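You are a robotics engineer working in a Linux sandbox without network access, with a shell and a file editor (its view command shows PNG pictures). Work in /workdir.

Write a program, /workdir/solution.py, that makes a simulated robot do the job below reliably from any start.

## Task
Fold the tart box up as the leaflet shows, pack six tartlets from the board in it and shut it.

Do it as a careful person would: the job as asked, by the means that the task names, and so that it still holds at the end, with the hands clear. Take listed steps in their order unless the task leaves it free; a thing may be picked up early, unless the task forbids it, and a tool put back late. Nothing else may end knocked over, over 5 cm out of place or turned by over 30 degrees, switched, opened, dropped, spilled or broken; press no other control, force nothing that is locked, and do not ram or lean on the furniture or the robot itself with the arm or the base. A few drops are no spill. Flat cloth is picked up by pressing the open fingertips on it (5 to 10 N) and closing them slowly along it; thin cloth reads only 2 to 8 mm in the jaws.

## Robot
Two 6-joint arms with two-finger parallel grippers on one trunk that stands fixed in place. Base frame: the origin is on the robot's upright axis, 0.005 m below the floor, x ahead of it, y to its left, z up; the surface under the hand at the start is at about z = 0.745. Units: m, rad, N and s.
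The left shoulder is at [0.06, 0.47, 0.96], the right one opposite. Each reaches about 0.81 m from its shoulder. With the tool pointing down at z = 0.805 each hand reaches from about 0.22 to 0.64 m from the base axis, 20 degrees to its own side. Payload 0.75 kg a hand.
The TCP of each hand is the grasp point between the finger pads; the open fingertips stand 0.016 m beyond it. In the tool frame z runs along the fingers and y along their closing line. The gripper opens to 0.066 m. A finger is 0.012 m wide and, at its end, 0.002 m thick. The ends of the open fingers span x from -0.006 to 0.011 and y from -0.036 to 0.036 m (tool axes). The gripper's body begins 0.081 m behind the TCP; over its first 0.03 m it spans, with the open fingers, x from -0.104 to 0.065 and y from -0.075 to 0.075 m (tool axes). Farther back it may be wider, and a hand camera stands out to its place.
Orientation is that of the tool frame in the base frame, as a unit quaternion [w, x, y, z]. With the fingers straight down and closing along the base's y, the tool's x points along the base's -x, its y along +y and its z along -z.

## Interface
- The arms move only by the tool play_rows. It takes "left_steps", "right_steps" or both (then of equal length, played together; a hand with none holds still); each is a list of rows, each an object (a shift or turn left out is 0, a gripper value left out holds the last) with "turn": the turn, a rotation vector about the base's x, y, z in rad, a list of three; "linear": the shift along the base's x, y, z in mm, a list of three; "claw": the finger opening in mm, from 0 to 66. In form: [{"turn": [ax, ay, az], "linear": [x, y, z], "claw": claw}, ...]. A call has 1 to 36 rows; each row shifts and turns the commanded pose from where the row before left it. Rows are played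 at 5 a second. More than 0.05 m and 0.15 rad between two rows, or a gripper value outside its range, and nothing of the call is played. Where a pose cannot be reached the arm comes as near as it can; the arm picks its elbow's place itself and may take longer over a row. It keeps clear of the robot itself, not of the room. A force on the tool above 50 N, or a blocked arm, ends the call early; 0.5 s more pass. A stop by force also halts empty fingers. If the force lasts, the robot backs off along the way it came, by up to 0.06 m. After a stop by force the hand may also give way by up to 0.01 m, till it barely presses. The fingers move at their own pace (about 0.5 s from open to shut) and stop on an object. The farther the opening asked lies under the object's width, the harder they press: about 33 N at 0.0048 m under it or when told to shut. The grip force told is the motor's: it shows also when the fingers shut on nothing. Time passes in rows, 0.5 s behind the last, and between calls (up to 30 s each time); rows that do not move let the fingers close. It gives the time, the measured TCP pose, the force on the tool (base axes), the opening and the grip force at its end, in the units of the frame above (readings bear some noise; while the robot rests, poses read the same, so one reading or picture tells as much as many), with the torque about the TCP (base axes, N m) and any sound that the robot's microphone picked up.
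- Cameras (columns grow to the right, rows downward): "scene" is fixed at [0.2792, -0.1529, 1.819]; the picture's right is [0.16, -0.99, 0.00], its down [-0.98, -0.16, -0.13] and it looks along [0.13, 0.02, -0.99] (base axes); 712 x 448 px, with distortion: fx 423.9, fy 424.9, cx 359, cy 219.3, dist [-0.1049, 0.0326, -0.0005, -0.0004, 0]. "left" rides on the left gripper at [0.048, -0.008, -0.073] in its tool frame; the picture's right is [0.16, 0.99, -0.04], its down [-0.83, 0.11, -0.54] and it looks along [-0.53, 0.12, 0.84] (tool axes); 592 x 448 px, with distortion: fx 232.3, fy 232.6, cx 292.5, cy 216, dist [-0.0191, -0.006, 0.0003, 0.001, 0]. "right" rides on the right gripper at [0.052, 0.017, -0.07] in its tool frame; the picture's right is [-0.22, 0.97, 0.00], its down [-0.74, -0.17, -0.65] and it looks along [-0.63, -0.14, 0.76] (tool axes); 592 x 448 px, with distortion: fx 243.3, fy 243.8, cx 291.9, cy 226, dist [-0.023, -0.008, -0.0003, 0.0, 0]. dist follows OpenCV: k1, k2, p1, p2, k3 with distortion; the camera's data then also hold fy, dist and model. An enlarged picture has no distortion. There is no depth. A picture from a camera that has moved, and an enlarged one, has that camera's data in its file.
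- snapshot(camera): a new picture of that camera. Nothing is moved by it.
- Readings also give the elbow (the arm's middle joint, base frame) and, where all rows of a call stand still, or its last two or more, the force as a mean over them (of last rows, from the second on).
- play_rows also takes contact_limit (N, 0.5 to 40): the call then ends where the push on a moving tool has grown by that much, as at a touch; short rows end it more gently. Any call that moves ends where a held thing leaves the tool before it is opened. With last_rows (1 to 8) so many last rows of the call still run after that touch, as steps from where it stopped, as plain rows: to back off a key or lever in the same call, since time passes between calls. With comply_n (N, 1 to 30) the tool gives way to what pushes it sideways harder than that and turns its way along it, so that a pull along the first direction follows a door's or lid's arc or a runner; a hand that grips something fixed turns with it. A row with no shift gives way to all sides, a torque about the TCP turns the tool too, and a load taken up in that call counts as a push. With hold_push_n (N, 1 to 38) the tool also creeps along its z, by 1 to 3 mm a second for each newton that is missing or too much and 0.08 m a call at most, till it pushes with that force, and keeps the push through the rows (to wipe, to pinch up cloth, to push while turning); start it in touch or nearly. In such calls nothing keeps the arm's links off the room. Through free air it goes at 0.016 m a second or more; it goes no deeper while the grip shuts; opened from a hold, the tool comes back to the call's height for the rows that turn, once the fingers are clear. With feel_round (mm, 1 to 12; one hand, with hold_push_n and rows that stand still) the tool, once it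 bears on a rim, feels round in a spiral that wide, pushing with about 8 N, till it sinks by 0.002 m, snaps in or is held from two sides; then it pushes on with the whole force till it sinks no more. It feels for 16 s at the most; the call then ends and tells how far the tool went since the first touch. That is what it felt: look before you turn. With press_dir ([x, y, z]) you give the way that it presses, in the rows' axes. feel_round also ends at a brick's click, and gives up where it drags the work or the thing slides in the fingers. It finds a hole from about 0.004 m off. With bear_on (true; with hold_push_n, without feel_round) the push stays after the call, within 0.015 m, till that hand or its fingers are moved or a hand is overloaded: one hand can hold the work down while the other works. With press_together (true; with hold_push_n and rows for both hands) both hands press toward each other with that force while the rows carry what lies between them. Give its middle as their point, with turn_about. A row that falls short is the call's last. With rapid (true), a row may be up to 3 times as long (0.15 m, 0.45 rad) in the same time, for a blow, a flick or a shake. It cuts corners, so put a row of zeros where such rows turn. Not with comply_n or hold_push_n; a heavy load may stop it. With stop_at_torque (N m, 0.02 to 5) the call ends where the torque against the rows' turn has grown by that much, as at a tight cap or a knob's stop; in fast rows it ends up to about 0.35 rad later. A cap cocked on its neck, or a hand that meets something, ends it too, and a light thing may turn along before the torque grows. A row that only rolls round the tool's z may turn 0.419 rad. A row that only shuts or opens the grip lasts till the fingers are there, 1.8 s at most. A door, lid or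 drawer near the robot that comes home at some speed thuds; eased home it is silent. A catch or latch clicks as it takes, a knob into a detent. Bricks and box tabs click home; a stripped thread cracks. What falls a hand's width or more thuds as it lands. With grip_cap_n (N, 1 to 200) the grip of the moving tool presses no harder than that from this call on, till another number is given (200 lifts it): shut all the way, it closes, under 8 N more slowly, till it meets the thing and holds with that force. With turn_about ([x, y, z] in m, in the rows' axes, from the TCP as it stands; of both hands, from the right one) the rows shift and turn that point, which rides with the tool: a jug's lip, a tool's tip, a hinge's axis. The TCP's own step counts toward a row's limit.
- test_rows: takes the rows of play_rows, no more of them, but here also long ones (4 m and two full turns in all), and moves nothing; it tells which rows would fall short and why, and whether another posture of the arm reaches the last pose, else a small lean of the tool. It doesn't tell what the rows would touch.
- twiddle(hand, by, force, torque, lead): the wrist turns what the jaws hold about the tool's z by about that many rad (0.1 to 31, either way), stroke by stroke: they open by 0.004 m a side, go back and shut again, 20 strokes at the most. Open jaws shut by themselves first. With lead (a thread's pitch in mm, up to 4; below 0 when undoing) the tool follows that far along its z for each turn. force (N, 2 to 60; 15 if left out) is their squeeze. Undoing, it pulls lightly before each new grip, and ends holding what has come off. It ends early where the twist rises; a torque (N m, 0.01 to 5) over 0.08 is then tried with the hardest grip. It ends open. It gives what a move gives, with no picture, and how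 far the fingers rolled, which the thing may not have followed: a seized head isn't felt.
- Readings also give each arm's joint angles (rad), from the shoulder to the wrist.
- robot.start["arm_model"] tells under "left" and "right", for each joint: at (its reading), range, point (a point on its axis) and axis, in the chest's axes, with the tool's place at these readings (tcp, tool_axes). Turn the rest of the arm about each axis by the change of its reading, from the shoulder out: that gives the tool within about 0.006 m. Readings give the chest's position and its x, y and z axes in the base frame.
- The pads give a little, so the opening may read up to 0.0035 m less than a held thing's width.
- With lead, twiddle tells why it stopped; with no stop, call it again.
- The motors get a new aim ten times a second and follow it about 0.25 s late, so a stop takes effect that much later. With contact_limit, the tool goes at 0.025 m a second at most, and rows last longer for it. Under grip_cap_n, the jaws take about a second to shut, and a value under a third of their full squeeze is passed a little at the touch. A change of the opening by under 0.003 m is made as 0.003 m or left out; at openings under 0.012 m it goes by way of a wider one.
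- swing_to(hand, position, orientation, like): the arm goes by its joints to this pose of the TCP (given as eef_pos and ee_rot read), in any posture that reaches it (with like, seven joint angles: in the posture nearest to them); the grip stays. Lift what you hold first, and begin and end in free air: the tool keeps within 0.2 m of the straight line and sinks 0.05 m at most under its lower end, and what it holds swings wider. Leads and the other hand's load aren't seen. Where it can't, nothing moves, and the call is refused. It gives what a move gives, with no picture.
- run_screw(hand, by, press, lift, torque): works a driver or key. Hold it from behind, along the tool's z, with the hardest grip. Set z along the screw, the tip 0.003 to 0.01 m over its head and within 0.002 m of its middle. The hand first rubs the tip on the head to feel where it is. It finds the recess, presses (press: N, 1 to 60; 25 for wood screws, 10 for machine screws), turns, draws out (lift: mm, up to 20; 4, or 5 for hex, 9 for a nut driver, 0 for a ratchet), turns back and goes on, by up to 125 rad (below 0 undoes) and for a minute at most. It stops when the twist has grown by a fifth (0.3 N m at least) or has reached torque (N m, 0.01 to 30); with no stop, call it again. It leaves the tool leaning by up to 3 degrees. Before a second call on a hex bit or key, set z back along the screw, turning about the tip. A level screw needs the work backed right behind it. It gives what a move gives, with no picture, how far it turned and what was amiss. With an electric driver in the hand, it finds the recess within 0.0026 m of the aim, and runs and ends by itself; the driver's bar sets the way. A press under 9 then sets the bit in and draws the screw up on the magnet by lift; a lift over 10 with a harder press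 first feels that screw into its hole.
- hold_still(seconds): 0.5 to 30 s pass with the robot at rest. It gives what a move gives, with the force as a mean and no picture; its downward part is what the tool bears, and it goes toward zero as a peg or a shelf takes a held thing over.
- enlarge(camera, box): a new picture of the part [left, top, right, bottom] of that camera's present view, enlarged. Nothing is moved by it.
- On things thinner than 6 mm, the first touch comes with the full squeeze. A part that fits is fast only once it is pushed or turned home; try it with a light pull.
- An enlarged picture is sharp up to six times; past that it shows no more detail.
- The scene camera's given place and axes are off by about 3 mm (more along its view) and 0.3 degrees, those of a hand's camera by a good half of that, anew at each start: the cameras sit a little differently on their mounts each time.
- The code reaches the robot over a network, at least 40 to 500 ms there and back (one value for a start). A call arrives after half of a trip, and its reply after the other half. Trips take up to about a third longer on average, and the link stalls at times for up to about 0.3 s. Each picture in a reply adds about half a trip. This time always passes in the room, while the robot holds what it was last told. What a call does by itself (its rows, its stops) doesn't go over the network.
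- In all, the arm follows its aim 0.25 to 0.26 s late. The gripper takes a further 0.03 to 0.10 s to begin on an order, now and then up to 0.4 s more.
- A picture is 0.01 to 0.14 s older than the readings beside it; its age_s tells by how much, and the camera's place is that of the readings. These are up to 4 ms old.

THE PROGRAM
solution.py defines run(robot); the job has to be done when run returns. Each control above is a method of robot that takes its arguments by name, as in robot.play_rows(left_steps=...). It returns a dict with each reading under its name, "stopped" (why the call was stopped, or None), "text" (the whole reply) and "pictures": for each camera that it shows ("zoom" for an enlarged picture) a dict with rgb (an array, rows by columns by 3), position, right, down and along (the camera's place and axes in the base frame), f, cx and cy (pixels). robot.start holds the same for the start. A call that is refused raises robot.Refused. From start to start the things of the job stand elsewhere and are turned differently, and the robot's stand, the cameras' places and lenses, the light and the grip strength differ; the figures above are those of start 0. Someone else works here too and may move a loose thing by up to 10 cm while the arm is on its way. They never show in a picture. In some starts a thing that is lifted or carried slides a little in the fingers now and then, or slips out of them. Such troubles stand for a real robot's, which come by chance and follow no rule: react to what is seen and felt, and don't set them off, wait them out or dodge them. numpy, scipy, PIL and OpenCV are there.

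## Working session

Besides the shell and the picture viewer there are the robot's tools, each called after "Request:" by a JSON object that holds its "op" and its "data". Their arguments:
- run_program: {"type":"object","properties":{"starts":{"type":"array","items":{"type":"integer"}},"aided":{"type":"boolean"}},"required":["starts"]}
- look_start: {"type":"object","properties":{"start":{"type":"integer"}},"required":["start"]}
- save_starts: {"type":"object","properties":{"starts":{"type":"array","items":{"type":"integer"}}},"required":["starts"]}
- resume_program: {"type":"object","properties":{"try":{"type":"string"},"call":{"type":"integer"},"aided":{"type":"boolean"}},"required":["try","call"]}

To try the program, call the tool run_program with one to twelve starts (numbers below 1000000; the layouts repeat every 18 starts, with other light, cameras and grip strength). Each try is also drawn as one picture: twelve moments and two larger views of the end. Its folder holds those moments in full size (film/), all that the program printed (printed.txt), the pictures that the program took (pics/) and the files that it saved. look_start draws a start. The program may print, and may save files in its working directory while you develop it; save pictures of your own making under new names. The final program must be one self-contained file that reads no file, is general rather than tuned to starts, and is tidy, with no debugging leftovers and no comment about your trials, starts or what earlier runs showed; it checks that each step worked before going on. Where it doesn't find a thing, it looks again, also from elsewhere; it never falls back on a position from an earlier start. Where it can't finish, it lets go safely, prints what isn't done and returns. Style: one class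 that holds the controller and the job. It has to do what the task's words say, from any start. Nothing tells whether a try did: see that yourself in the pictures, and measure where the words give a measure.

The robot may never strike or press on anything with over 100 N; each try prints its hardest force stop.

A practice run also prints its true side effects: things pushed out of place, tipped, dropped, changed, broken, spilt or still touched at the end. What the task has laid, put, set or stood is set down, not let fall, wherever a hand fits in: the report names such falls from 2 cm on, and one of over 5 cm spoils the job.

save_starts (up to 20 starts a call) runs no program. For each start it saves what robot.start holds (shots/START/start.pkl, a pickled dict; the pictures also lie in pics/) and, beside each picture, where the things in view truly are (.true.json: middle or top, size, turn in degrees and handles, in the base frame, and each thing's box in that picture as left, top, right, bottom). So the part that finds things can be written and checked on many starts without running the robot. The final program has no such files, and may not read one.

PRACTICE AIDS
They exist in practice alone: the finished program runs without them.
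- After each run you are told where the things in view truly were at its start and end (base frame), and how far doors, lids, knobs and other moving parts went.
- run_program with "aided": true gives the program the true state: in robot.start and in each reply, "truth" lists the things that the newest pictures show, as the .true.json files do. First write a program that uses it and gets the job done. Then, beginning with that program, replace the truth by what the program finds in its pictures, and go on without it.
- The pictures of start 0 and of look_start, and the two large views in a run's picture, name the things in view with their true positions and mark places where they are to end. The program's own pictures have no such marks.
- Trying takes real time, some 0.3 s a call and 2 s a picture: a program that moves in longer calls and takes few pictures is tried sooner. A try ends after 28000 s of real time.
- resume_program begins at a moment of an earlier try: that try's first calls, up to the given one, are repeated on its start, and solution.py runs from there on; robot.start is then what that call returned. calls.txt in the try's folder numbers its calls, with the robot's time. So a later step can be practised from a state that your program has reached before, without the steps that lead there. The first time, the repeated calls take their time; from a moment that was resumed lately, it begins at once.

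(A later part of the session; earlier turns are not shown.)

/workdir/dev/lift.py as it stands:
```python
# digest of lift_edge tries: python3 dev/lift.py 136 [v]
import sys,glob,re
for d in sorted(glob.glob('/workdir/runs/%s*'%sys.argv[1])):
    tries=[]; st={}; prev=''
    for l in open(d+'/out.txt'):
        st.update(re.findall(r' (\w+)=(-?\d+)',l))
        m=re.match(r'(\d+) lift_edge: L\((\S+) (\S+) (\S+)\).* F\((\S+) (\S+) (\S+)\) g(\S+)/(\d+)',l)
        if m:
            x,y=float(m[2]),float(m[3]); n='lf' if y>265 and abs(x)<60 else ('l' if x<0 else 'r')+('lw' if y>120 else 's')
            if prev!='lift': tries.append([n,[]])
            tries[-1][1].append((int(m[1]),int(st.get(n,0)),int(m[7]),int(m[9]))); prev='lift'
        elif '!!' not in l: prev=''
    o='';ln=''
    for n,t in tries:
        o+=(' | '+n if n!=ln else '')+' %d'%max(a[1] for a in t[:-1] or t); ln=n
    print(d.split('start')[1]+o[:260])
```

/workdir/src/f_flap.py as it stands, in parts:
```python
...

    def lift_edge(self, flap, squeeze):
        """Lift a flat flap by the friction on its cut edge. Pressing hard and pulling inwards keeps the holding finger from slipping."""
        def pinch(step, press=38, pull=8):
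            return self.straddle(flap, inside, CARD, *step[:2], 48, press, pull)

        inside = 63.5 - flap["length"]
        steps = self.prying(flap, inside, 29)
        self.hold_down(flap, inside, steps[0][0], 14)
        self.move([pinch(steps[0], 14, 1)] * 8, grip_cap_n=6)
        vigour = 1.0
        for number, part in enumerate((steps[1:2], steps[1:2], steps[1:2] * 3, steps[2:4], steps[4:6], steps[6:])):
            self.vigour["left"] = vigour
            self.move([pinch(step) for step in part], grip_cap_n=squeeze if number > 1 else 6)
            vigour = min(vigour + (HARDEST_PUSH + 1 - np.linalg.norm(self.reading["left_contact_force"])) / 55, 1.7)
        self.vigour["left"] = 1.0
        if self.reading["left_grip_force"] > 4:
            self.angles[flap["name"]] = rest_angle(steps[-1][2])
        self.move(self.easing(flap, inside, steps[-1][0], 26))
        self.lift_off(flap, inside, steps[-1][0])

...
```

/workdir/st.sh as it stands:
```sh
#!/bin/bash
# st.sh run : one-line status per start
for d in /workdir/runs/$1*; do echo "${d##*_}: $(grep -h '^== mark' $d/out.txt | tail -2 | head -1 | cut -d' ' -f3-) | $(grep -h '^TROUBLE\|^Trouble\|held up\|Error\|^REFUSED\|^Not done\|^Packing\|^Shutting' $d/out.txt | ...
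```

Request:
{"op": "run_program", "data": {"starts": [220,207,202,214,217,213,222,223,224,225,226,227], "aided": true}}

```text
start 220: the program ran to its end; ended at 1593 s after 675 calls; force stops 1, the hardest at 50 N; side effects: none; picture: runs/138_start220/film.png
truly, at the start (base frame, m): tart box middle [0.302, 0.248, 0.744], turned 10.0 degrees; tartlet middle [0.395, -0.201, 0.765], turned 38.0 degrees; tart box inside top [0.302, 0.25, 0.745], turned 10.0 degrees; tartlet middle [0.413, -0.115, 0.765], turned 165.0 degrees; tartlet middle [0.329, -0.15, 0.765], turned 87.0 degrees; tartlet middle [0.358, 0.02, 0.765], turned -49.0 degrees; tartlet middle [0.442, -0.004, 0.765], turned 171.0 degrees; tartlet middle [0.354, -0.091, 0.765], turned 77.0 degrees; tart box front wall middle [0.322, 0.14, 0.744], turned to -0.0 degrees (shut 90.0, open 0.0); tart box wall top middle [0.327, 0.113, 0.744], turned to -0.0 degrees (shut 90.0, open 0.0); board middle [0.384, -0.094, 0.748], turned -12.0 degrees; tart box inner wall middle [0.331, 0.087, 0.744], turned to 0.0 degrees (shut 90.0, open 0.0); tart box left front ear middle [0.204, 0.116, 0.744], turned to -0.0 degrees (shut 90.0, open 0.0); tart box right front ear middle [0.44, 0.159, 0.744], turned to -0.0 degrees (shut 90.0, open 0.0); tart box left side middle [0.184, 0.226, 0.744], turned to 0.0 degrees (shut 90.0, open 0.0); tart box right side middle [0.42, 0.27, 0.744], turned to 0.0 degrees (shut 90.0, open 0.0)
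truly, at the end (base frame, m): tart box middle [0.384, 0.131, 0.744], turned 1.0 degrees; tartlet middle [0.385, 0.166, 0.756], turned 12.0 degrees; tartlet middle [0.387, 0.099, 0.756], turned -160.0 degrees; tartlet middle [0.436, 0.166, 0.756], turned 149.0 degrees; tartlet middle [0.444, 0.103, 0.756], turned 129.0 degrees; tartlet middle [0.328, 0.161, 0.756], turned 58.0 degrees; tartlet middle [0.332, 0.098, 0.756], turned 96.0 degrees
truly, parts that move: tart box front wall turns from 90 (shut) to 0 (open) degrees: -0 at the start, -4.9 to 91.1 on the way, 89.4 at the end; tart box wall top turns from 90 (shut) to 0 (open) degrees: -0 at the start, -0.7 to 98.3 on the way, 83.4 at the end; tart box inner wall turns from 90 (shut) to 0 (open) degrees: 0 at the start, -0.2 to 108.8 on the way, 95.7 at the end; tart box left front ear turns from 90 (shut) to 0 (open) degrees: -0 at the start, -1.1 to 135.1 on the way, 89.6 at the end; tart box right front ear turns from 90 (shut) to 0 (open) degrees: -0 at the start, -1.1 to 142 on the way, 89.6 at the end; tart box left side turns from 90 (shut) to 0 (open) degrees: 0 at the start, 0 to 112.5 on the way, 88.8 at the end; tart box right side turns from 90 (shut) to 0 (open) degrees: 0 at the start, 0 to 110.4 on the way, 89.4 at the end; tart box lid flap turns from 90 (shut) to 0 (open) degrees: 0 at the start, 0 to 121.2 on the way, 87.3 at the end

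start 207: the program ran to its end; ended at 3244 s after 1728 calls; force stops 2, the hardest at 65 N; side effects: none; picture: runs/138_start207/film.png
truly, at the start (base frame, m): tart box middle [0.326, 0.29, 0.748], turned 47.0 degrees; tartlet middle [0.468, -0.172, 0.77], turned -65.0 degrees; tart box inside top [0.325, 0.291, 0.75], turned 47.0 degrees; tartlet middle [0.392, -0.136, 0.77], turned -102.0 degrees; tartlet middle [0.35, 0.015, 0.77], turned 51.0 degrees; tartlet middle [0.444, 0.023, 0.77], turned 145.0 degrees; tartlet middle [0.36, -0.053, 0.77], turned -118.0 degrees; tartlet middle [0.455, -0.051, 0.77], turned -67.0 degrees; board middle [0.42, -0.068, 0.753], turned -177.0 degrees; tart box front wall middle [0.407, 0.214, 0.748], turned to -0.0 degrees (shut 90.0, open 0.0); tart box wall top middle [0.427, 0.196, 0.748], turned to -0.0 degrees (shut 90.0, open 0.0); tart box right front ear middle [0.49, 0.301, 0.748], turned to -0.0 degrees (shut 90.0, open 0.0); tart box right side middle [0.408, 0.378, 0.748], turned to 0.0 degrees (shut 90.0, open 0.0); tart box inner wall middle [0.446, 0.178, 0.748], turned to 0.0 degrees (shut 90.0, open 0.0); box leaflet middle [0.65, 0.335, 0.88], turned -64.0 degrees; tart box left front ear middle [0.327, 0.125, 0.748], turned to -0.0 degrees (shut 90.0, open 0.0)
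truly, at the end (base frame, m): tart box middle [0.412, 0.168, 0.748], turned 6.0 degrees; tartlet middle [0.468, -0.172, 0.77], turned -65.0 degrees; tart box inside top [0.412, 0.17, 0.75], turned 6.0 degrees; tartlet middle [0.392, -0.136, 0.77], turned -102.0 degrees; tartlet middle [0.35, 0.015, 0.77], turned 51.0 degrees; tartlet middle [0.444, 0.023, 0.77], turned 145.0 degrees; tartlet middle [0.36, -0.053, 0.77], turned -118.0 degrees; tartlet middle [0.455, -0.051, 0.77], turned -67.0 degrees; tart box lid flap middle [0.377, 0.482, 0.748], turned to 0.2 degrees (shut 90.0, open 0.0); tart box left lid wing middle [0.278, 0.373, 0.749], turned to 0.5 degrees (shut 90.0, open 0.0); tart box lid middle [0.388, 0.382, 0.748], turned to 0.0 degrees (shut 90.0, open 0.0); tart box right lid wing middle [0.478, 0.395, 0.767], turned to 93.8 degrees (shut 90.0, open 0.0)
truly, parts that move: tart box front wall turns from 90 (shut) to 0 (open) degrees: -0 at the start, -0.2 to 90.7 on the way, 89.4 at the end; tart box wall top turns from 90 (shut) to 0 (open) degrees: -0 at the start, -0.2 to 97.5 on the way, 86.9 at the end; tart box right front ear turns from 90 (shut) to 0 (open) degrees: -0 at the start, -5.1 to 153.7 on the way, 89.6 at the end; tart box right side turns from 90 (shut) to 0 (open) degrees: 0 at the start, 0 to 117.9 on the way, 89.9 at the end; tart box inner wall turns from 90 (shut) to 0 (open) degrees: 0 at the start, 0 to 109.7 on the way, 92.2 at the end; tart box left front ear turns from 90 (shut) to 0 (open) degrees: -0 at the start, -7.8 to 139.1 on the way, 89.6 at the end; tart box right lid wing turns from 90 (shut) to 0 (open) degrees: 0 at the start, 0 to 172 on the way, 93.8 at the end; tart box right back ear turns from 90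 (shut) to 0 (open) degrees: 0 at the start, -5.2 to 89.3 on the way, 89.1 at the end

start 202: the program ran to its end; ended at 1635 s after 683 calls; force stops 0; side effects: none; picture: runs/138_start202/film.png
truly, at the start (base frame, m): tart box middle [0.302, 0.248, 0.744], turned 10.0 degrees; tartlet middle [0.395, -0.201, 0.765], turned 38.0 degrees; tart box inside top [0.302, 0.25, 0.745], turned 10.0 degrees; tartlet middle [0.413, -0.115, 0.765], turned 165.0 degrees; tartlet middle [0.329, -0.15, 0.765], turned 87.0 degrees; tartlet middle [0.358, 0.02, 0.765], turned -49.0 degrees; tartlet middle [0.442, -0.004, 0.765], turned 171.0 degrees; tartlet middle [0.354, -0.091, 0.765], turned 77.0 degrees; board middle [0.384, -0.094, 0.748], turned -12.0 degrees; tart box front wall middle [0.322, 0.14, 0.744], turned to -0.0 degrees (shut 90.0, open 0.0); tart box wall top middle [0.327, 0.113, 0.744], turned to -0.0 degrees (shut 90.0, open 0.0); tart box inner wall middle [0.331, 0.087, 0.744], turned to 0.0 degrees (shut 90.0, open 0.0); tart box left front ear middle [0.204, 0.116, 0.744], turned to -0.0 degrees (shut 90.0, open 0.0); tart box right front ear middle [0.44, 0.159, 0.744], turned to -0.0 degrees (shut 90.0, open 0.0); tart box left side middle [0.184, 0.226, 0.744], turned to 0.0 degrees (shut 90.0, open 0.0); tart box right side middle [0.42, 0.27, 0.744], turned to 0.0 degrees (shut 90.0, open 0.0)
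truly, at the end (base frame, m): tart box middle [0.382, 0.084, 0.744], turned -5.0 degrees; tartlet middle [0.386, 0.13, 0.756], turned -56.0 degrees; tart box inside top [0.382, 0.086, 0.745], turned -5.0 degrees; tartlet middle [0.383, 0.065, 0.756], turned -168.0 degrees; tartlet middle [0.444, 0.124, 0.756], turned 131.0 degrees; tartlet middle [0.436, 0.061, 0.756], turned -143.0 degrees; tartlet middle [0.328, 0.129, 0.756], turned -24.0 degrees; tartlet middle [0.324, 0.064, 0.756], turned 28.0 degrees; board middle [0.377, -0.129, 0.748], turned -5.0 degrees; tart box wall top middle [0.374, 0.001, 0.792], turned to 80.8 degrees (shut 90.0, open 0.0)
truly, parts that move: tart box front wall turns from 90 (shut) to 0 (open) degrees: -0 at the start, -6.1 to 90.9 on the way, 89.5 at the end; tart box wall top turns from 90 (shut) to 0 (open) degrees: -0 at the start, -1.2 to 98.4 on the way, 80.8 at the end; tart box inner wall turns from 90 (shut) to 0 (open) degrees: 0 at the start, -0.5 to 108.6 on the way, 98.2 at the end; tart box left front ear turns from 90 (shut) to 0 (open) degrees: -0 at the start, -1.1 to 146.4 on the way, 89.6 at the end; tart box right front ear turns from 90 (shut) to 0 (open) degrees: -0 at the start, -1.1 to 141.6 on the way, 89.6 at the end; tart box left side turns from 90 (shut) to 0 (open) degrees: 0 at the start, 0 to 112.2 on the way, 88.7 at the end; tart box right side turns from 90 (shut) to 0 (open) degrees: 0 at the start, 0 to 112.4 on the way, 89.4 at the end; tart box lid flap turns from 90 (shut) to 0 (open) degrees: 0 at the start, 0 to 119.2 on the way, 65 at the end

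start 214: the program ran to its end; ended at 1311 s after 593 calls; force stops 0; side effects: none; picture: runs/138_start214/film.png
truly, at the start (base frame, m): tart box middle [0.372, 0.431, 0.75], turned -5.0 degrees; tartlet middle [0.435, -0.114, 0.771], turned -11.0 degrees; tart box inside top [0.372, 0.433, 0.752], turned -5.0 degrees; tartlet middle [0.513, -0.052, 0.771], turned 74.0 degrees; tartlet middle [0.328, -0.144, 0.771], turned -139.0 degrees; tartlet middle [0.299, -0.076, 0.771], turned 89.0 degrees; tartlet middle [0.463, 0.014, 0.771], turned -50.0 degrees; tartlet middle [0.399, -0.009, 0.771], turned -6.0 degrees; board middle [0.41, -0.069, 0.755], turned -65.0 degrees; tart box inner wall middle [0.358, 0.268, 0.75], turned to 0.0 degrees (shut 90.0, open 0.0); tart box wall top middle [0.36, 0.294, 0.75], turned to -0.0 degrees (shut 90.0, open 0.0); tart box front wall middle [0.363, 0.321, 0.75], turned to -0.0 degrees (shut 90.0, open 0.0); tart box right front ear middle [0.482, 0.309, 0.75], turned to -0.0 degrees (shut 90.0, open 0.0); tart box left front ear middle [0.243, 0.329, 0.75], turned to -0.0 degrees (shut 90.0, open 0.0); tart box right side middle [0.491, 0.421, 0.75], turned to 0.0 degrees (shut 90.0, open 0.0); tart box left side middle [0.252, 0.441, 0.75], turned to 0.0 degrees (shut 90.0, open 0.0)
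truly, at the end (base frame, m): tart box middle [0.351, 0.131, 0.75], turned 10.0 degrees; tartlet middle [0.35, 0.164, 0.762], turned 104.0 degrees; tart box inside top [0.351, 0.132, 0.752], turned 10.0 degrees; tartlet middle [0.356, 0.102, 0.762], turned -5.0 degrees; tartlet middle [0.4, 0.174, 0.762], turned 22.0 degrees; tartlet middle [0.419, 0.112, 0.762], turned -63.0 degrees; tartlet middle [0.294, 0.154, 0.762], turned -115.0 degrees
truly, parts that move: tart box inner wall turns from 90 (shut) to 0 (open) degrees: 0 at the start, 0 to 109.5 on the way, 84.9 at the end; tart box wall top turns from 90 (shut) to 0 (open) degrees: -0 at the start, -0.6 to 96.8 on the way, 94.3 at the end; tart box front wall turns from 90 (shut) to 0 (open) degrees: -0 at the start, -6.6 to 91.1 on the way, 89.4 at the end; tart box right front ear turns from 90 (shut) to 0 (open) degrees: -0 at the start, -1.1 to 153 on the way, 89.6 at the end; tart box left front ear turns from 90 (shut) to 0 (open) degrees: -0 at the start, -1 to 153.3 on the way, 89.6 at the end; tart box right side turns from 90 (shut) to 0 (open) degrees: 0 at the start, 0 to 112 on the way, 89.7 at the end; tart box left side turns from 90 (shut) to 0 (open) degrees: 0 at the start, 0 to 113.4 on the way, 89.7 at the end; tart box left lid wing turns from 90 (shut) to 0 (open) degrees: 0 at the start, 0 to 172 on the way, 92.8 at the end

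start 217: the program ran to its end; ended at 1139 s after 493 calls; force stops 0; side effects: none; picture: runs/138_start217/film.png
truly, at the start (base frame, m): tart box middle [0.391, 0.235, 0.742], turned 10.0 degrees; tartlet middle [0.488, -0.198, 0.763], turned -54.0 degrees; tart box inside top [0.391, 0.237, 0.743], turned 10.0 degrees; tartlet middle [0.394, -0.262, 0.763], turned 91.0 degrees; tartlet middle [0.463, -0.292, 0.763], turned -55.0 degrees; tartlet middle [0.383, -0.202, 0.763], turned 24.0 degrees; tartlet middle [0.312, -0.253, 0.763], turned -78.0 degrees; tartlet middle [0.317, -0.185, 0.763], turned 72.0 degrees; board middle [0.388, -0.228, 0.746], turned 83.0 degrees; tart box inner wall middle [0.419, 0.074, 0.742], turned to 0.0 degrees (shut 90.0, open 0.0); tart box wall top middle [0.415, 0.1, 0.742], turned to -0.0 degrees (shut 90.0, open 0.0); tart box left front ear middle [0.292, 0.104, 0.742], turned to -0.0 degrees (shut 90.0, open 0.0); tart box front wall middle [0.41, 0.127, 0.742], turned to -0.0 degrees (shut 90.0, open 0.0); tart box left side middle [0.273, 0.215, 0.742], turned to 0.0 degrees (shut 90.0, open 0.0); tart box right front ear middle [0.529, 0.145, 0.742], turned to -0.0 degrees (shut 90.0, open 0.0); box leaflet middle [0.676, 0.135, 0.873], turned -89.0 degrees
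truly, at the end (base frame, m): tart box middle [0.392, -0.036, 0.742], turned 0.0 degrees; tart box inside top [0.392, -0.034, 0.743], turned 0.0 degrees; board middle [0.388, -0.228, 0.746], turned 83.0 degrees
truly, parts that move: tart box inner wall turns from 90 (shut) to 0 (open) degrees: 0 at the start, -0.8 to 108.6 on the way, 97 at the end; tart box wall top turns from 90 (shut) to 0 (open) degrees: -0 at the start, -1.6 to 97.5 on the way, 82 at the end; tart box left front ear turns from 90 (shut) to 0 (open) degrees: -0 at the start, -1.1 to 153 on the way, 89.6 at the end; tart box front wall turns from 90 (shut) to 0 (open) degrees: -0 at the start, -7 to 91 on the way, 89.4 at the end; tart box left side turns from 90 (shut) to 0 (open) degrees: 0 at the start, 0 to 110.7 on the way, 89 at the end; tart box right front ear turns from 90 (shut) to 0 (open) degrees: -0 at the start, -1.1 to 152.5 on the way, 89.6 at the end; tart box lid flap turns from 90 (shut) to 0 (open) degrees: 0 at the start, 0 to 130.1 on the way, 85.8 at the end; tart box left lid wing turns from 90 (shut) to 0 (open) degrees: 0 at the start, 0 to 171.9 on the way, 94.1 at the end

start 213: the program ran to its end; ended at 1230 s after 515 calls; force stops 1, the hardest at 58 N; side effects: none; picture: runs/138_start213/film.png
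truly, at the start (base frame, m): tart box middle [0.407, 0.137, 0.733], turned -8.0 degrees; tartlet middle [0.531, -0.232, 0.755], turned -52.0 degrees; tart box inside top [0.408, 0.139, 0.735], turned -8.0 degrees; tartlet middle [0.598, -0.152, 0.755], turned 95.0 degrees; tartlet middle [0.498, -0.154, 0.755], turned -68.0 degrees; tartlet middle [0.621, -0.256, 0.755], turned 143.0 degrees; tartlet middle [0.533, -0.092, 0.755], turned 136.0 degrees; tartlet middle [0.664, -0.208, 0.755], turned -11.0 degrees; tart box left front ear middle [0.273, 0.042, 0.733], turned to -0.0 degrees (shut 90.0, open 0.0); tart box left side middle [0.288, 0.154, 0.733], turned to 0.0 degrees (shut 90.0, open 0.0); tart box front wall middle [0.392, 0.028, 0.733], turned to -0.0 degrees (shut 90.0, open 0.0); tart box wall top middle [0.389, 0.001, 0.733], turned to -0.0 degrees (shut 90.0, open 0.0); tart box inner wall middle [0.385, -0.025, 0.733], turned to 0.0 degrees (shut 90.0, open 0.0); board middle [0.584, -0.193, 0.738], turned -130.0 degrees; tart box left back ear middle [0.303, 0.262, 0.733], turned to 0.0 degrees (shut 90.0, open 0.0); tart box back wall middle [0.422, 0.247, 0.733], turned to -0.0 degrees (shut 90.0, open 0.0)
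truly, at the end (base frame, m): tart box middle [0.372, -0.028, 0.733], turned 4.0 degrees; tart box left back ear middle [0.297, 0.051, 0.757], turned to 90.3 degrees (shut 90.0, open 0.0); tart box left lid wing middle [0.281, -0.031, 0.763], turned to 93.7 degrees (shut 90.0, open 0.0); tart box left side middle [0.276, -0.034, 0.757], turned to 89.7 degrees (shut 90.0, open 0.0); tart box back wall middle [0.367, 0.059, 0.757], turned to 89.3 degrees (shut 90.0, open 0.0); tart box lid middle [0.372, -0.022, 0.781], turned to 90.3 degrees (shut 90.0, open 0.0)
truly, parts that move: tart box left front ear turns from 90 (shut) to 0 (open) degrees: -0 at the start, -1.1 to 153.1 on the way, 89.6 at the end; tart box left side turns from 90 (shut) to 0 (open) degrees: 0 at the start, 0 to 112.8 on the way, 89.7 at the end; tart box front wall turns from 90 (shut) to 0 (open) degrees: -0 at the start, -5.8 to 91.1 on the way, 89.4 at the end; tart box wall top turns from 90 (shut) to 0 (open) degrees: -0 at the start, -1 to 97.7 on the way, 94.3 at the end; tart box inner wall turns from 90 (shut) to 0 (open) degrees: 0 at the start, -0.4 to 109.2 on the way, 84.8 at the end; tart box left back ear turns from 90 (shut) to 0 (open) degrees: 0 at the start, -1.1 to 90.4 on the way, 90.3 at the end; tart box back wall turns from 90 (shut) to 0 (open) degrees: -0 at the start, -2.1 to 90.6 on the way, 89.3 at the end; tart box left lid wing turns from 90 (shut) to 0 (open) degrees: 0 at the start, 0 to 172 on the way, 93.7 at the end

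start 222: the program ran to its end; ended at 1428 s after 558 calls; force stops 0; side effects: none; picture: runs/138_start222/film.png
truly, at the start (base frame, m): tart box middle [0.462, 0.301, 0.735], turned -6.0 degrees; tartlet middle [0.402, -0.023, 0.757], turned 88.0 degrees; tart box inside top [0.462, 0.302, 0.737], turned -6.0 degrees; tartlet middle [0.363, -0.078, 0.757], turned 148.0 degrees; tartlet middle [0.385, -0.172, 0.757], turned -105.0 degrees; tartlet middle [0.499, -0.056, 0.757], turned 116.0 degrees; tartlet middle [0.438, -0.12, 0.757], turned 15.0 degrees; tartlet middle [0.33, -0.142, 0.757], turned 54.0 degrees; tart box left front ear middle [0.332, 0.201, 0.735], turned to -0.0 degrees (shut 90.0, open 0.0); tart box inner wall middle [0.446, 0.138, 0.735], turned to 0.0 degrees (shut 90.0, open 0.0); tart box wall top middle [0.449, 0.164, 0.735], turned to -0.0 degrees (shut 90.0, open 0.0); tart box front wall middle [0.451, 0.191, 0.735], turned to -0.0 degrees (shut 90.0, open 0.0); board middle [0.396, -0.104, 0.74], turned 142.0 degrees; tart box left side middle [0.342, 0.312, 0.735], turned to 0.0 degrees (shut 90.0, open 0.0); tart box right front ear middle [0.57, 0.177, 0.735], turned to -0.0 degrees (shut 90.0, open 0.0); tart box left back ear middle [0.353, 0.422, 0.735], turned to 0.0 degrees (shut 90.0, open 0.0)
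truly, at the end (base frame, m): tart box middle [0.357, 0.132, 0.735], turned 9.0 degrees; tartlet middle [0.354, 0.168, 0.748], turned 178.0 degrees; tart box inside top [0.357, 0.133, 0.737], turned 9.0 degrees; tartlet middle [0.362, 0.102, 0.748], turned -137.0 degrees; tartlet middle [0.403, 0.177, 0.748], turned 112.0 degrees; tartlet middle [0.414, 0.111, 0.748], turned 10.0 degrees; tartlet middle [0.297, 0.157, 0.748], turned -90.0 degrees
truly, parts that move: tart box left front ear turns from 90 (shut) to 0 (open) degrees: -0 at the start, -1 to 151.9 on the way, 89.6 at the end; tart box inner wall turns from 90 (shut) to 0 (open) degrees: 0 at the start, -0.6 to 108.9 on the way, 85.3 at the end; tart box wall top turns from 90 (shut) to 0 (open) degrees: -0 at the start, -1.4 to 97.5 on the way, 93.8 at the end; tart box front wall turns from 90 (shut) to 0 (open) degrees: -0 at the start, -6.9 to 90.6 on the way, 89.4 at the end; tart box left side turns from 90 (shut) to 0 (open) degrees: 0 at the start, 0 to 113.1 on the way, 89.6 at the end; tart box right front ear turns from 90 (shut) to 0 (open) degrees: -0 at the start, -1.2 to 152.3 on the way, 89.6 at the end; tart box left back ear turns from 90 (shut) to 0 (open) degrees: 0 at the start, -1.1 to 90.4 on the way, 90.1 at the end; tart box left lid wing turns from 90 (shut) to 0 (open) degrees: 0 at the start, 0 to 172 on the way, 94.8 at the end

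start 223: the program ran to its end; ended at 1443 s after 616 calls; force stops 0; side effects: none; picture: runs/138_start223/film.png
truly, at the start (base frame, m): tart box middle [0.356, 0.135, 0.743], turned 5.0 degrees; tartlet middle [0.381, -0.291, 0.764], turned -103.0 degrees; tart box inside top [0.356, 0.137, 0.744], turned 5.0 degrees; tartlet middle [0.534, -0.231, 0.764], turned -83.0 degrees; tartlet middle [0.431, -0.162, 0.764], turned -135.0 degrees; tartlet middle [0.375, -0.195, 0.764], turned -61.0 degrees; tartlet middle [0.47, -0.267, 0.764], turned 67.0 degrees; tartlet middle [0.526, -0.127, 0.764], turned 96.0 degrees; board middle [0.457, -0.204, 0.747], turned -71.0 degrees; tart box left front ear middle [0.246, 0.014, 0.743], turned to -0.0 degrees (shut 90.0, open 0.0); tart box front wall middle [0.365, 0.025, 0.743], turned to -0.0 degrees (shut 90.0, open 0.0); tart box wall top middle [0.367, -0.001, 0.743], turned to -0.0 degrees (shut 90.0, open 0.0); tart box inner wall middle [0.369, -0.028, 0.743], turned to 0.0 degrees (shut 90.0, open 0.0); tart box left side middle [0.236, 0.126, 0.743], turned to 0.0 degrees (shut 90.0, open 0.0); tart box right front ear middle [0.485, 0.033, 0.743], turned to -0.0 degrees (shut 90.0, open 0.0); tart box left back ear middle [0.228, 0.235, 0.743], turned to 0.0 degrees (shut 90.0, open 0.0)
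truly, at the end (base frame, m): tart box middle [0.368, -0.042, 0.743], turned 3.0 degrees; tart box inside top [0.368, -0.04, 0.744], turned 3.0 degrees
truly, parts that move: tart box left front ear turns from 90 (shut) to 0 (open) degrees: -0 at the start, -1 to 152.6 on the way, 89.6 at the end; tart box front wall turns from 90 (shut) to 0 (open) degrees: -0 at the start, -10 to 90.7 on the way, 89.4 at the end; tart box wall top turns from 90 (shut) to 0 (open) degrees: -0 at the start, -2 to 97.7 on the way, 92 at the end; tart box inner wall turns from 90 (shut) to 0 (open) degrees: 0 at the start, -1.1 to 108.8 on the way, 87.2 at the end; tart box left side turns from 90 (shut) to 0 (open) degrees: 0 at the start, 0 to 115 on the way, 89.3 at the end; tart box right front ear turns from 90 (shut) to 0 (open) degrees: -0 at the start, -1 to 142.5 on the way, 89.6 at the end; tart box left back ear turns from 90 (shut) to 0 (open) degrees: 0 at the start, -1.1 to 91.3 on the way, 89.5 at the end; tart box lid flap turns from 90 (shut) to 0 (open) degrees: 0 at the start, 0 to 122.8 on the way, 86.5 at the end

start 224: the program ran to its end; ended at 1259 s after 553 calls; force stops 0; side effects: none; picture: runs/138_start224/film.png
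truly, at the start (base frame, m): tart box middle [0.432, 0.131, 0.743], turned -31.0 degrees; tartlet middle [0.398, -0.192, 0.764], turned -142.0 degrees; tart box inside top [0.433, 0.133, 0.745], turned -31.0 degrees; tartlet middle [0.302, -0.162, 0.764], turned -137.0 degrees; tartlet middle [0.36, -0.121, 0.764], turned 39.0 degrees; tartlet middle [0.413, -0.266, 0.764], turned 39.0 degrees; tartlet middle [0.333, -0.33, 0.764], turned -170.0 degrees; tartlet middle [0.29, -0.223, 0.764], turned -8.0 degrees; board middle [0.354, -0.221, 0.748], turned -161.0 degrees; tart box left front ear middle [0.271, 0.096, 0.743], turned to -0.0 degrees (shut 90.0, open 0.0); tart box inner wall middle [0.348, -0.009, 0.743], turned to 0.0 degrees (shut 90.0, open 0.0); tart box wall top middle [0.362, 0.014, 0.743], turned to -0.0 degrees (shut 90.0, open 0.0); tart box front wall middle [0.376, 0.037, 0.743], turned to -0.0 degrees (shut 90.0, open 0.0); tart box left side middle [0.329, 0.193, 0.743], turned to 0.0 degrees (shut 90.0, open 0.0); tart box right front ear middle [0.478, -0.027, 0.743], turned to -0.0 degrees (shut 90.0, open 0.0); tart box right side middle [0.535, 0.07, 0.743], turned to 0.0 degrees (shut 90.0, open 0.0)
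truly, at the end (base frame, m): tart box middle [0.387, 0.008, 0.743], turned 0.0 degrees; tartlet middle [0.387, 0.04, 0.755], turned -126.0 degrees; tartlet middle [0.387, -0.026, 0.755], turned -34.0 degrees; tartlet middle [0.446, 0.044, 0.755], turned -77.0 degrees; board middle [0.354, -0.226, 0.748], turned -161.0 degrees
truly, parts that move: tart box left front ear turns from 90 (shut) to 0 (open) degrees: -0 at the start, -3.4 to 152.8 on the way, 89.6 at the end; tart box inner wall turns from 90 (shut) to 0 (open) degrees: 0 at the start, -0.7 to 110.2 on the way, 86 at the end; tart box wall top turns from 90 (shut) to 0 (open) degrees: -0 at the start, -1.5 to 97.5 on the way, 93.2 at the end; tart box front wall turns from 90 (shut) to 0 (open) degrees: -0 at the start, -7.1 to 91.1 on the way, 89.4 at the end; tart box left side turns from 90 (shut) to 0 (open) degrees: 0 at the start, 0 to 111.6 on the way, 89.5 at the end; tart box right front ear turns from 90 (shut) to 0 (open) degrees: -0 at the start, -2 to 153.5 on the way, 89.6 at the end; tart box right side turns from 90 (shut) to 0 (open) degrees: 0 at the start, 0 to 111.8 on the way, 89.5 at the end; tart box left lid wing turns from 90 (shut) to 0 (open) degrees: 0 at the start, 0 to 172 on the way, 94.1 at the end

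start 225: the program ran to its end; ended at 1374 s after 655 calls; force stops 1, the hardest at 53 N; side effects: none; picture: runs/138_start225/film.png
truly, at the start (base frame, m): tart box middle [0.326, 0.29, 0.748], turned 47.0 degrees; tartlet middle [0.468, -0.172, 0.77], turned -65.0 degrees; tart box inside top [0.325, 0.291, 0.75], turned 47.0 degrees; tartlet middle [0.392, -0.136, 0.77], turned -102.0 degrees; tartlet middle [0.35, 0.015, 0.77], turned 51.0 degrees; tartlet middle [0.444, 0.023, 0.77], turned 145.0 degrees; tartlet middle [0.36, -0.053, 0.77], turned -118.0 degrees; tartlet middle [0.455, -0.051, 0.77], turned -67.0 degrees; board middle [0.42, -0.068, 0.753], turned -177.0 degrees; tart box left front ear middle [0.327, 0.125, 0.748], turned to -0.0 degrees (shut 90.0, open 0.0); tart box front wall middle [0.407, 0.214, 0.748], turned to -0.0 degrees (shut 90.0, open 0.0); tart box wall top middle [0.427, 0.196, 0.748], turned to -0.0 degrees (shut 90.0, open 0.0); tart box inner wall middle [0.446, 0.178, 0.748], turned to 0.0 degrees (shut 90.0, open 0.0); tart box left side middle [0.245, 0.201, 0.748], turned to 0.0 degrees (shut 90.0, open 0.0); tart box right front ear middle [0.49, 0.301, 0.748], turned to -0.0 degrees (shut 90.0, open 0.0); tart box right side middle [0.408, 0.378, 0.748], turned to 0.0 degrees (shut 90.0, open 0.0)
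truly, at the end (base frame, m): tart box middle [0.384, 0.138, 0.748], turned 4.0 degrees; tartlet middle [0.383, 0.174, 0.761], turned 110.0 degrees; tartlet middle [0.387, 0.109, 0.761], turned 83.0 degrees; tartlet middle [0.439, 0.177, 0.761], turned -104.0 degrees; tartlet middle [0.443, 0.112, 0.761], turned -24.0 degrees; tartlet middle [0.321, 0.173, 0.761], turned 153.0 degrees; tartlet middle [0.33, 0.105, 0.761], turned 10.0 degrees; tart box left lid wing middle [0.293, 0.136, 0.782], turned to 94.4 degrees (shut 90.0, open 0.0); tart box left side middle [0.287, 0.132, 0.772], turned to 89.2 degrees (shut 90.0, open 0.0); tart box left back ear middle [0.308, 0.217, 0.772], turned to 89.3 degrees (shut 90.0, open 0.0); tart box lid middle [0.383, 0.146, 0.8], turned to 89.8 degrees (shut 90.0, open 0.0); tart box left front ear middle [0.322, 0.051, 0.772], turned to 89.6 degrees (shut 90.0, open 0.0); tart box back wall middle [0.378, 0.226, 0.772], turned to 87.1 degrees (shut 90.0, open 0.0); tart box wall top middle [0.389, 0.055, 0.796], turned to 81.5 degrees (shut 90.0, open 0.0); tart box lid flap middle [0.389, 0.063, 0.785], turned to 89.0 degrees (shut 90.0, open 0.0); tart box inner wall middle [0.389, 0.059, 0.773], turned to 97.5 degrees (shut 90.0, open 0.0)
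truly, parts that move: tart box left front ear turns from 90 (shut) to 0 (open) degrees: -0 at the start, -1.1 to 151.9 on the way, 89.6 at the end; tart box front wall turns from 90 (shut) to 0 (open) degrees: -0 at the start, -1 to 90.8 on the way, 89.4 at the end; tart box wall top turns from 90 (shut) to 0 (open) degrees: -0 at the start, -0.1 to 97.9 on the way, 81.5 at the end; tart box inner wall turns from 90 (shut) to 0 (open) degrees: 0 at the start, 0 to 108.6 on the way, 97.5 at the end; tart box left side turns from 90 (shut) to 0 (open) degrees: 0 at the start, 0 to 114.8 on the way, 89.2 at the end; tart box right front ear turns from 90 (shut) to 0 (open) degrees: -0 at the start, -1.1 to 153.4 on the way, 89.6 at the end; tart box right side turns from 90 (shut) to 0 (open) degrees: 0 at the start, 0 to 113.4 on the way, 90.1 at the end; tart box back wall turns from 90 (shut) to 0 (open) degrees: -0 at the start, -0.3 to 90.5 on the way, 87.1 at the end

start 226: the program ran to its end; ended at 808 s after 327 calls; force stops 0; side effects: none; picture: runs/138_start226/film.png
truly, at the start (base frame, m): tart box middle [0.417, 0.221, 0.74], turned 24.0 degrees; tartlet middle [0.42, -0.108, 0.761], turned -101.0 degrees; tart box inside top [0.416, 0.222, 0.741], turned 24.0 degrees; tartlet middle [0.366, -0.199, 0.761], turned 80.0 degrees; tartlet middle [0.468, -0.272, 0.761], turned 156.0 degrees; tartlet middle [0.458, -0.169, 0.761], turned -38.0 degrees; tartlet middle [0.405, -0.282, 0.761], turned 84.0 degrees; tartlet middle [0.331, -0.119, 0.761], turned 34.0 degrees; tart box left front ear middle [0.353, 0.069, 0.74], turned to -0.0 degrees (shut 90.0, open 0.0); board middle [0.409, -0.19, 0.744], turned -155.0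 degrees; tart box left side middle [0.307, 0.172, 0.74], turned to 0.0 degrees (shut 90.0, open 0.0); tart box wall top middle [0.473, 0.095, 0.74], turned to -0.0 degrees (shut 90.0, open 0.0); tart box front wall middle [0.462, 0.12, 0.74], turned to -0.0 degrees (shut 90.0, open 0.0); tart box inner wall middle [0.483, 0.071, 0.74], turned to 0.0 degrees (shut 90.0, open 0.0); tart box left back ear middle [0.263, 0.273, 0.74], turned to 0.0 degrees (shut 90.0, open 0.0); tart box right front ear middle [0.572, 0.167, 0.74], turned to -0.0 degrees (shut 90.0, open 0.0)
truly, at the end (base frame, m): tart box middle [0.375, 0.274, 0.74], turned 5.0 degrees; tartlet middle [0.42, -0.108, 0.761], turned -101.0 degrees; tart box inside top [0.375, 0.275, 0.741], turned 5.0 degrees; tartlet middle [0.366, -0.199, 0.761], turned 80.0 degrees; tartlet middle [0.468, -0.272, 0.761], turned 156.0 degrees; tartlet middle [0.458, -0.169, 0.761], turned -38.0 degrees; tartlet middle [0.405, -0.282, 0.761], turned 84.0 degrees; tartlet middle [0.331, -0.119, 0.761], turned 34.0 degrees; tart box lid flap middle [0.345, 0.588, 0.74], turned to 0.0 degrees (shut 90.0, open 0.0); tart box left lid wing middle [0.245, 0.481, 0.74], turned to 0.3 degrees (shut 90.0, open 0.0); tart box lid middle [0.355, 0.488, 0.74], turned to 0.1 degrees (shut 90.0, open 0.0); tart box left back ear middle [0.262, 0.373, 0.762], turned to -1.0 degrees (shut 90.0, open 0.0); tart box right lid wing middle [0.464, 0.501, 0.74], turned to 0.1 degrees (shut 90.0, open 0.0); tart box back wall middle [0.365, 0.383, 0.74], turned to -0.1 degrees (shut 90.0, open 0.0); tart box right back ear middle [0.468, 0.393, 0.762], turned to -1.0 degrees (shut 90.0, open 0.0)
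truly, parts that move: tart box left front ear turns from 90 (shut) to 0 (open) degrees: -0 at the start, -1.1 to 149.4 on the way, 50.9 at the end; tart box left side turns from 90 (shut) to 0 (open) degrees: 0 at the start, 0 to 114.7 on the way, 73.8 at the end; tart box wall top turns from 90 (shut) to 0 (open) degrees: -0 at the start, -1.3 to 27.7 on the way, 20.4 at the end; tart box front wall turns from 90 (shut) to 0 (open) degrees: -0 at the start, -10.6 to 3.9 on the way, 1.1 at the end; tart box inner wall turns from 90 (shut) to 0 (open) degrees: 0 at the start, -2.9 to 3.9 on the way, -0.5 at the end; tart box left back ear turns from 90 (shut) to 0 (open) degrees: 0 at the start, -1.1 to 0.3 on the way, -1 at the end; tart box right front ear turns from 90 (shut) to 0 (open) degrees: -0 at the start, -1.1 to 151.5 on the way, 81.1 at the end; tart box lid flap turns from 90 (shut) to 0 (open) degrees: 0 at the start, 0 to 0 on the way, 0 at the end

start 227: the program ran to its end; ended at 1699 s after 648 calls; force stops 0; side effects: tartlet broken; picture: runs/138_start227/film.png
truly, at the start (base frame, m): tart box middle [0.281, 0.369, 0.748], turned 6.0 degrees; tartlet middle [0.422, 0.06, 0.77], turned 175.0 degrees; tart box inside top [0.281, 0.371, 0.75], turned 6.0 degrees; tartlet middle [0.357, 0.06, 0.77], turned -124.0 degrees; tartlet middle [0.434, -0.024, 0.77], turned -164.0 degrees; tartlet middle [0.526, -0.032, 0.77], turned 154.0 degrees; tartlet middle [0.492, 0.055, 0.77], turned -32.0 degrees; tartlet middle [0.365, -0.023, 0.77], turned -73.0 degrees; board middle [0.432, 0.008, 0.753], turned -88.0 degrees; box leaflet middle [0.6, 0.385, 0.88], turned -87.0 degrees; tart box right front ear middle [0.411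, 0.27, 0.748], turned to -0.0 degrees (shut 90.0, open 0.0); tart box right side middle [0.4, 0.381, 0.748], turned to 0.0 degrees (shut 90.0, open 0.0); tart box front wall middle [0.292, 0.26, 0.748], turned to -0.0 degrees (shut 90.0, open 0.0); tart box wall top middle [0.295, 0.233, 0.748], turned to -0.0 degrees (shut 90.0, open 0.0); tart box inner wall middle [0.297, 0.207, 0.748], turned to 0.0 degrees (shut 90.0, open 0.0); tart box right back ear middle [0.389, 0.491, 0.748], turned to 0.0 degrees (shut 90.0, open 0.0)
truly, at the end (base frame, m): tart box middle [0.395, 0.183, 0.748], turned -1.0 degrees; tartlet middle [0.396, 0.216, 0.761], turned -71.0 degrees; tartlet middle [0.449, 0.216, 0.761], turned -125.0 degrees; tartlet middle [0.453, 0.141, 0.758], turned -102.0 degrees; tartlet middle [0.341, 0.217, 0.761], turned 108.0 degrees; tartlet middle [0.341, 0.154, 0.761], turned -174.0 degrees
truly, parts that move: tart box right front ear turns from 90 (shut) to 0 (open) degrees: -0 at the start, -1.1 to 142.9 on the way, 89.6 at the end; tart box right side turns from 90 (shut) to 0 (open) degrees: 0 at the start, 0 to 112.9 on the way, 89.1 at the end; tart box front wall turns from 90 (shut) to 0 (open) degrees: -0 at the start, -3.2 to 90.6 on the way, 89.4 at the end; tart box wall top turns from 90 (shut) to 0 (open) degrees: -0 at the start, -0.5 to 97.4 on the way, 88.2 at the end; tart box inner wall turns from 90 (shut) to 0 (open) degrees: 0 at the start, -0.1 to 110.1 on the way, 90.9 at the end; tart box right back ear turns from 90 (shut) to 0 (open) degrees: 0 at the start, -1.2 to 90 on the way, 90 at the end; tart box lid flap turns from 90 (shut) to 0 (open) degrees: 0 at the start, 0 to 121.7 on the way, 90 at the end; tart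 box lid turns from 90 (shut) to 0 (open) degrees: 0 at the start, -1.3 to 90.2 on the way, 90.2 at the end
```

```bash
cd /workdir; ./st.sh 138 110 | cut -c1-700; python3 dev/lift.py 138 | cut -c1-200
```

```text
start202: packed 585 t=1400 |  3 Trouble shutting the lid: the finger has lost the lid's flap; 1 Not done shut;
start207: be 1293 t=2564 |  1 Trouble folding the left side: stopped in row 2 (left hand): the force on the tool passed its limit at 62 N; 1 Trouble folding the left side: stopped in row 1 (left hand): the force on the tool passed its limit at 65 N; 3 Trouble folding the left lid wing: the left lid wing won't come up; 1 Trouble folding the back and the lid's flaps: the left lid wing won't stay folded; 3 Trouble folding the left lid wing: the left lid wing won't come up; 1 Trouble folding the back and the lid's flaps: the left lid wing won't stay folded; 3 Trouble folding the left lid wing: the left lid wing won't come up; 1 Trouble folding the back and the lid's flaps: the left lid wing won'
start213: shut 515 t=1229 |  1 Trouble folding the left lid wing: stopped in row 11 (left hand): the force on the tool passed its limit at 58;
start214: shut 593 t=1311 | 
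start217: shut 493 t=1138 | 
start220: shut 675 t=1592 |  1 Trouble folding the left side: stopped in row 20 (left hand): the force on the tool passed its limit at 50 N;
start222: shut 558 t=1426 | 
start223: shut 616 t=1442 |  1 Trouble shutting the lid: the lid springs open;
start224: shut 553 t=1259 | 
start225: shut 655 t=1374 |  1 Trouble folding the right side: stopped in row 2 (left hand): the force on the tool passed its limit at 53 N;
start226: ears 135 t=394 |  3 Trouble folding the front wall: the front wall's tabs won't click home; 1 Not done front;
start227: shut 648 t=1698 |  1 Trouble folding the sides: the right side won't stay folded;
202 | rs 37 | ls 38 | rlw 43 | llw 43 | lf 44
207 | rs 13 19 43 | ls 13 13 14 13 8 8 14 14 35 | rlw 13 41 | llw 13 13 8 13 7 13 9 13 9 8 9 9 8 9 3 9 0 2 1 1 1 1 1 0 0 0 0 0 0 0 0 0 0 0 0 0 0 0 0 0 0 0 0 0 0 0 0 0 0 0 0 0 0 0 0 0 0 0 0 0 0 0 0 0 0
213 | ls 37 | rs 40 | rlw 46 | llw 14 | lf 47
214 | rs 38 48 | ls 38 44 | rlw 48 53 | llw 45 | lf 14 29
217 | ls 39 | rs 35 | rlw 14 60 | llw 43 | lf 45
220 | rs 14 39 | ls 37 | rlw 12 42 | llw 12 12 | lf 46
222 | ls 39 | rs 38 | rlw 47 | llw 48 | lf 48
223 | rs 37 53 63 | ls 38 | rlw 44 | llw 45 | lf 47
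224 | ls 39 | rs 38 50 62 52 | rlw 47 | llw 46 | lf 48
225 | rs 39 56 24 25 | ls 38 | rlw 47 70 | llw 44 | lf 46
226 | rs 40 | ls 38
227 | rs 40 | ls 15 15 39 | rlw 46 | llw 46 | lf 48
```

```bash
cd /workdir && awk '/== mark be/{f=1} f' runs/138_start207/out.txt | awk '/goal left lid/{f=1} f' | head -58 | sed 's/ lift_edge//' | cut -c1-110
```

```text
goal left lid wing [396.  164.    2.5] [16.]
460 look (-1 -0 -1)  293/88 
463 look (0 0 0) llw~0 473/230 
edge llw 124.0 0.002
467: L(-69.1 230.2 2.8)(-131.0 230.2 0.7) F(-5 0 16) g59.9/7 
468: L(-69.3 230.4 2.5)(-131.1 230.3 2.5) F(-6 2 17) g59.8/6 llw=3
469: L(-69.3 230.5 2.4)(-131.1 230.4 2.7) F(-7 2 21) g59.8/7 llw=4
470: L(-71.6 230.7 2.4)(-131.0 230.4 2.7) F(-8 -2 32) g57.4/14 
471: L(-75.1 230.8 2.2)(-130.5 230.5 6.4) F(-11 -0 31) g53.5/14 llw=9
472: L(-75.4 230.6 2.4)(-130.0 230.5 9.6) F(-11 0 31) g53.0/13 llw=13
473: L(-75.1 230.3 2.7)(-117.1 230.1 25.2) F(-11 1 34) g45.6/0 llw=0
474: L(-73.4 230.1 3.1)(-131.4 229.6 34.2) F(-1 -1 14) g63.8/0 
478 look (0 -0 0) llw~1 490/218 
edge llw 105.0 0.002
481: L(-70.7 229.7 2.9)(-131.1 230.0 1.0) F(-7 3 14) g58.4/6 
482: L(-70.7 230.2 2.9)(-131.0 230.5 3.3) F(-10 1 24) g58.3/7 llw=3
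483: L(-70.7 230.2 2.8)(-131.0 230.5 3.4) F(-9 -0 25) g58.3/7 llw=4
484: L(-71.6 230.5 2.7)(-130.6 230.4 3.1) F(-10 -0 34) g57.0/18 
485: L(-74.3 230.3 2.6)(-130.3 230.1 6.5) F(-12 1 35) g54.1/16 llw=8
486: L(-74.2 230.3 2.2)(-129.5 230.2 9.6) F(-15 1 38) g53.8/15 llw=13
487: L(-74.1 230.0 3.1)(-115.9 229.8 25.7) F(-12 1 33) g45.5/0 llw=0
488: L(-73.2 229.7 3.4)(-132.0 229.5 34.8) F(1 -1 13) g64.6/0 
492 look (0 0 0) llw~1 496/209 
edge llw 34.0 0.002
495: L(-69.5 230.6 2.8)(-131.1 230.7 0.8) F(-6 1 18) g59.6/6 
496: L(-69.5 230.9 3.0)(-131.1 230.9 3.3) F(-8 2 21) g59.6/6 llw=3
497: L(-69.6 231.0 2.9)(-131.2 230.9 3.2) F(-7 0 26) g59.6/5 
498: L(-69.5 231.0 2.8)(-130.8 231.0 3.1) F(-12 2 32) g59.3/13 
499: L(-69.6 230.9 2.8)(-130.7 230.9 6.8) F(-12 2 34) g59.2/12 llw=8
500: L(-69.7 230.6 2.7)(-120.5 230.5 8.9) F(-6 2 28) g49.2/0 llw=0
501: L(-69.3 230.5 2.9)(-112.9 230.5 25.3) F(-10 2 34) g47.0/0 
502: L(-69.6 230.1 3.4)(-128.6 229.7 34.3) F(2 0 11) g64.6/0 
506 look (0 -0 0) llw~1 484/224 
edge llw 76.0 0.002
509: L(-72.4 231.2 3.0)(-130.9 231.2 1.7) F(-7 -1 21) g56.5/7 llw=1
510: L(-72.3 231.3 3.0)(-130.8 231.4 3.1) F(-9 2 22) g56.5/6 llw=3
511: L(-72.4 231.4 2.9)(-130.9 231.3 3.5) F(-10 2 26) g56.5/7 
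512: L(-73.5 231.7 2.7)(-130.5 231.4 3.4) F(-13 2 37) g55.0/18 
513: L(-74.4 231.4 2.6)(-130.4 231.3 6.5) F(-13 3 34) g54.1/16 llw=8
514: L(-74.3 231.6 2.6)(-129.7 231.4 9.8) F(-14 1 36) g53.8/14 llw=13
515: L(-74.1 231.2 2.8)(-115.6 231.2 25.3) F(-12 1 36) g45.2/0 llw=0
516: L(-73.4 230.8 3.8)(-131.5 230.3 35.2) F(1 -0 14) g64.1/0 
520 look (-0 0 -0) llw~1 484/216 
edge llw 112.0 0.002
523: L(-71.6 230.6 3.1)(-131.3 230.8 1.4) F(-4 1 19) g57.7/6 
524: L(-71.3 230.5 2.9)(-130.9 230.6 3.0) F(-10 2 24) g57.6/7 llw=2
525: L(-71.3 230.5 2.8)(-130.9 230.5 3.0) F(-10 2 29) g57.6/7 llw=3
526: L(-71.3 230.6 2.6)(-130.8 230.6 2.9) F(-12 1 33) g57.5/10 
527: L(-71.1 230.5 2.9)(-130.4 230.5 6.5) F(-12 3 32) g57.4/9 llw=7
528: L(-71.4 230.4 2.7)(-121.5 230.2 9.0) F(-7 2 28) g48.5/0 llw=1
529: L(-70.9 230.4 2.8)(-113.7 230.2 25.3) F(-10 2 34) g46.3/0 
530: L(-71.1 229.9 3.7)(-129.9 229.6 35.0) F(2 -1 13) g64.6/0 
534 look (-0 0 -0) llw~2 497/203 
edge llw 70.0 0.003
538: L(-68.2 228.5 3.2)(-131.5 229.1 1.2) F(-4 0 11) g61.3/4 
539: L(-67.9 228.5 2.9)(-131.1 229.0 2.9) F(-5 1 17) g61.2/4 llw=4
540: L(-67.8 228.6 2.6)(-131.0 229.0 2.9) F(-8 -1 26) g61.2/3 
541: L(-75.0 229.8 2.6)(-130.4 229.4 3.3) F(-13 -1 36) g53.4/20 
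```

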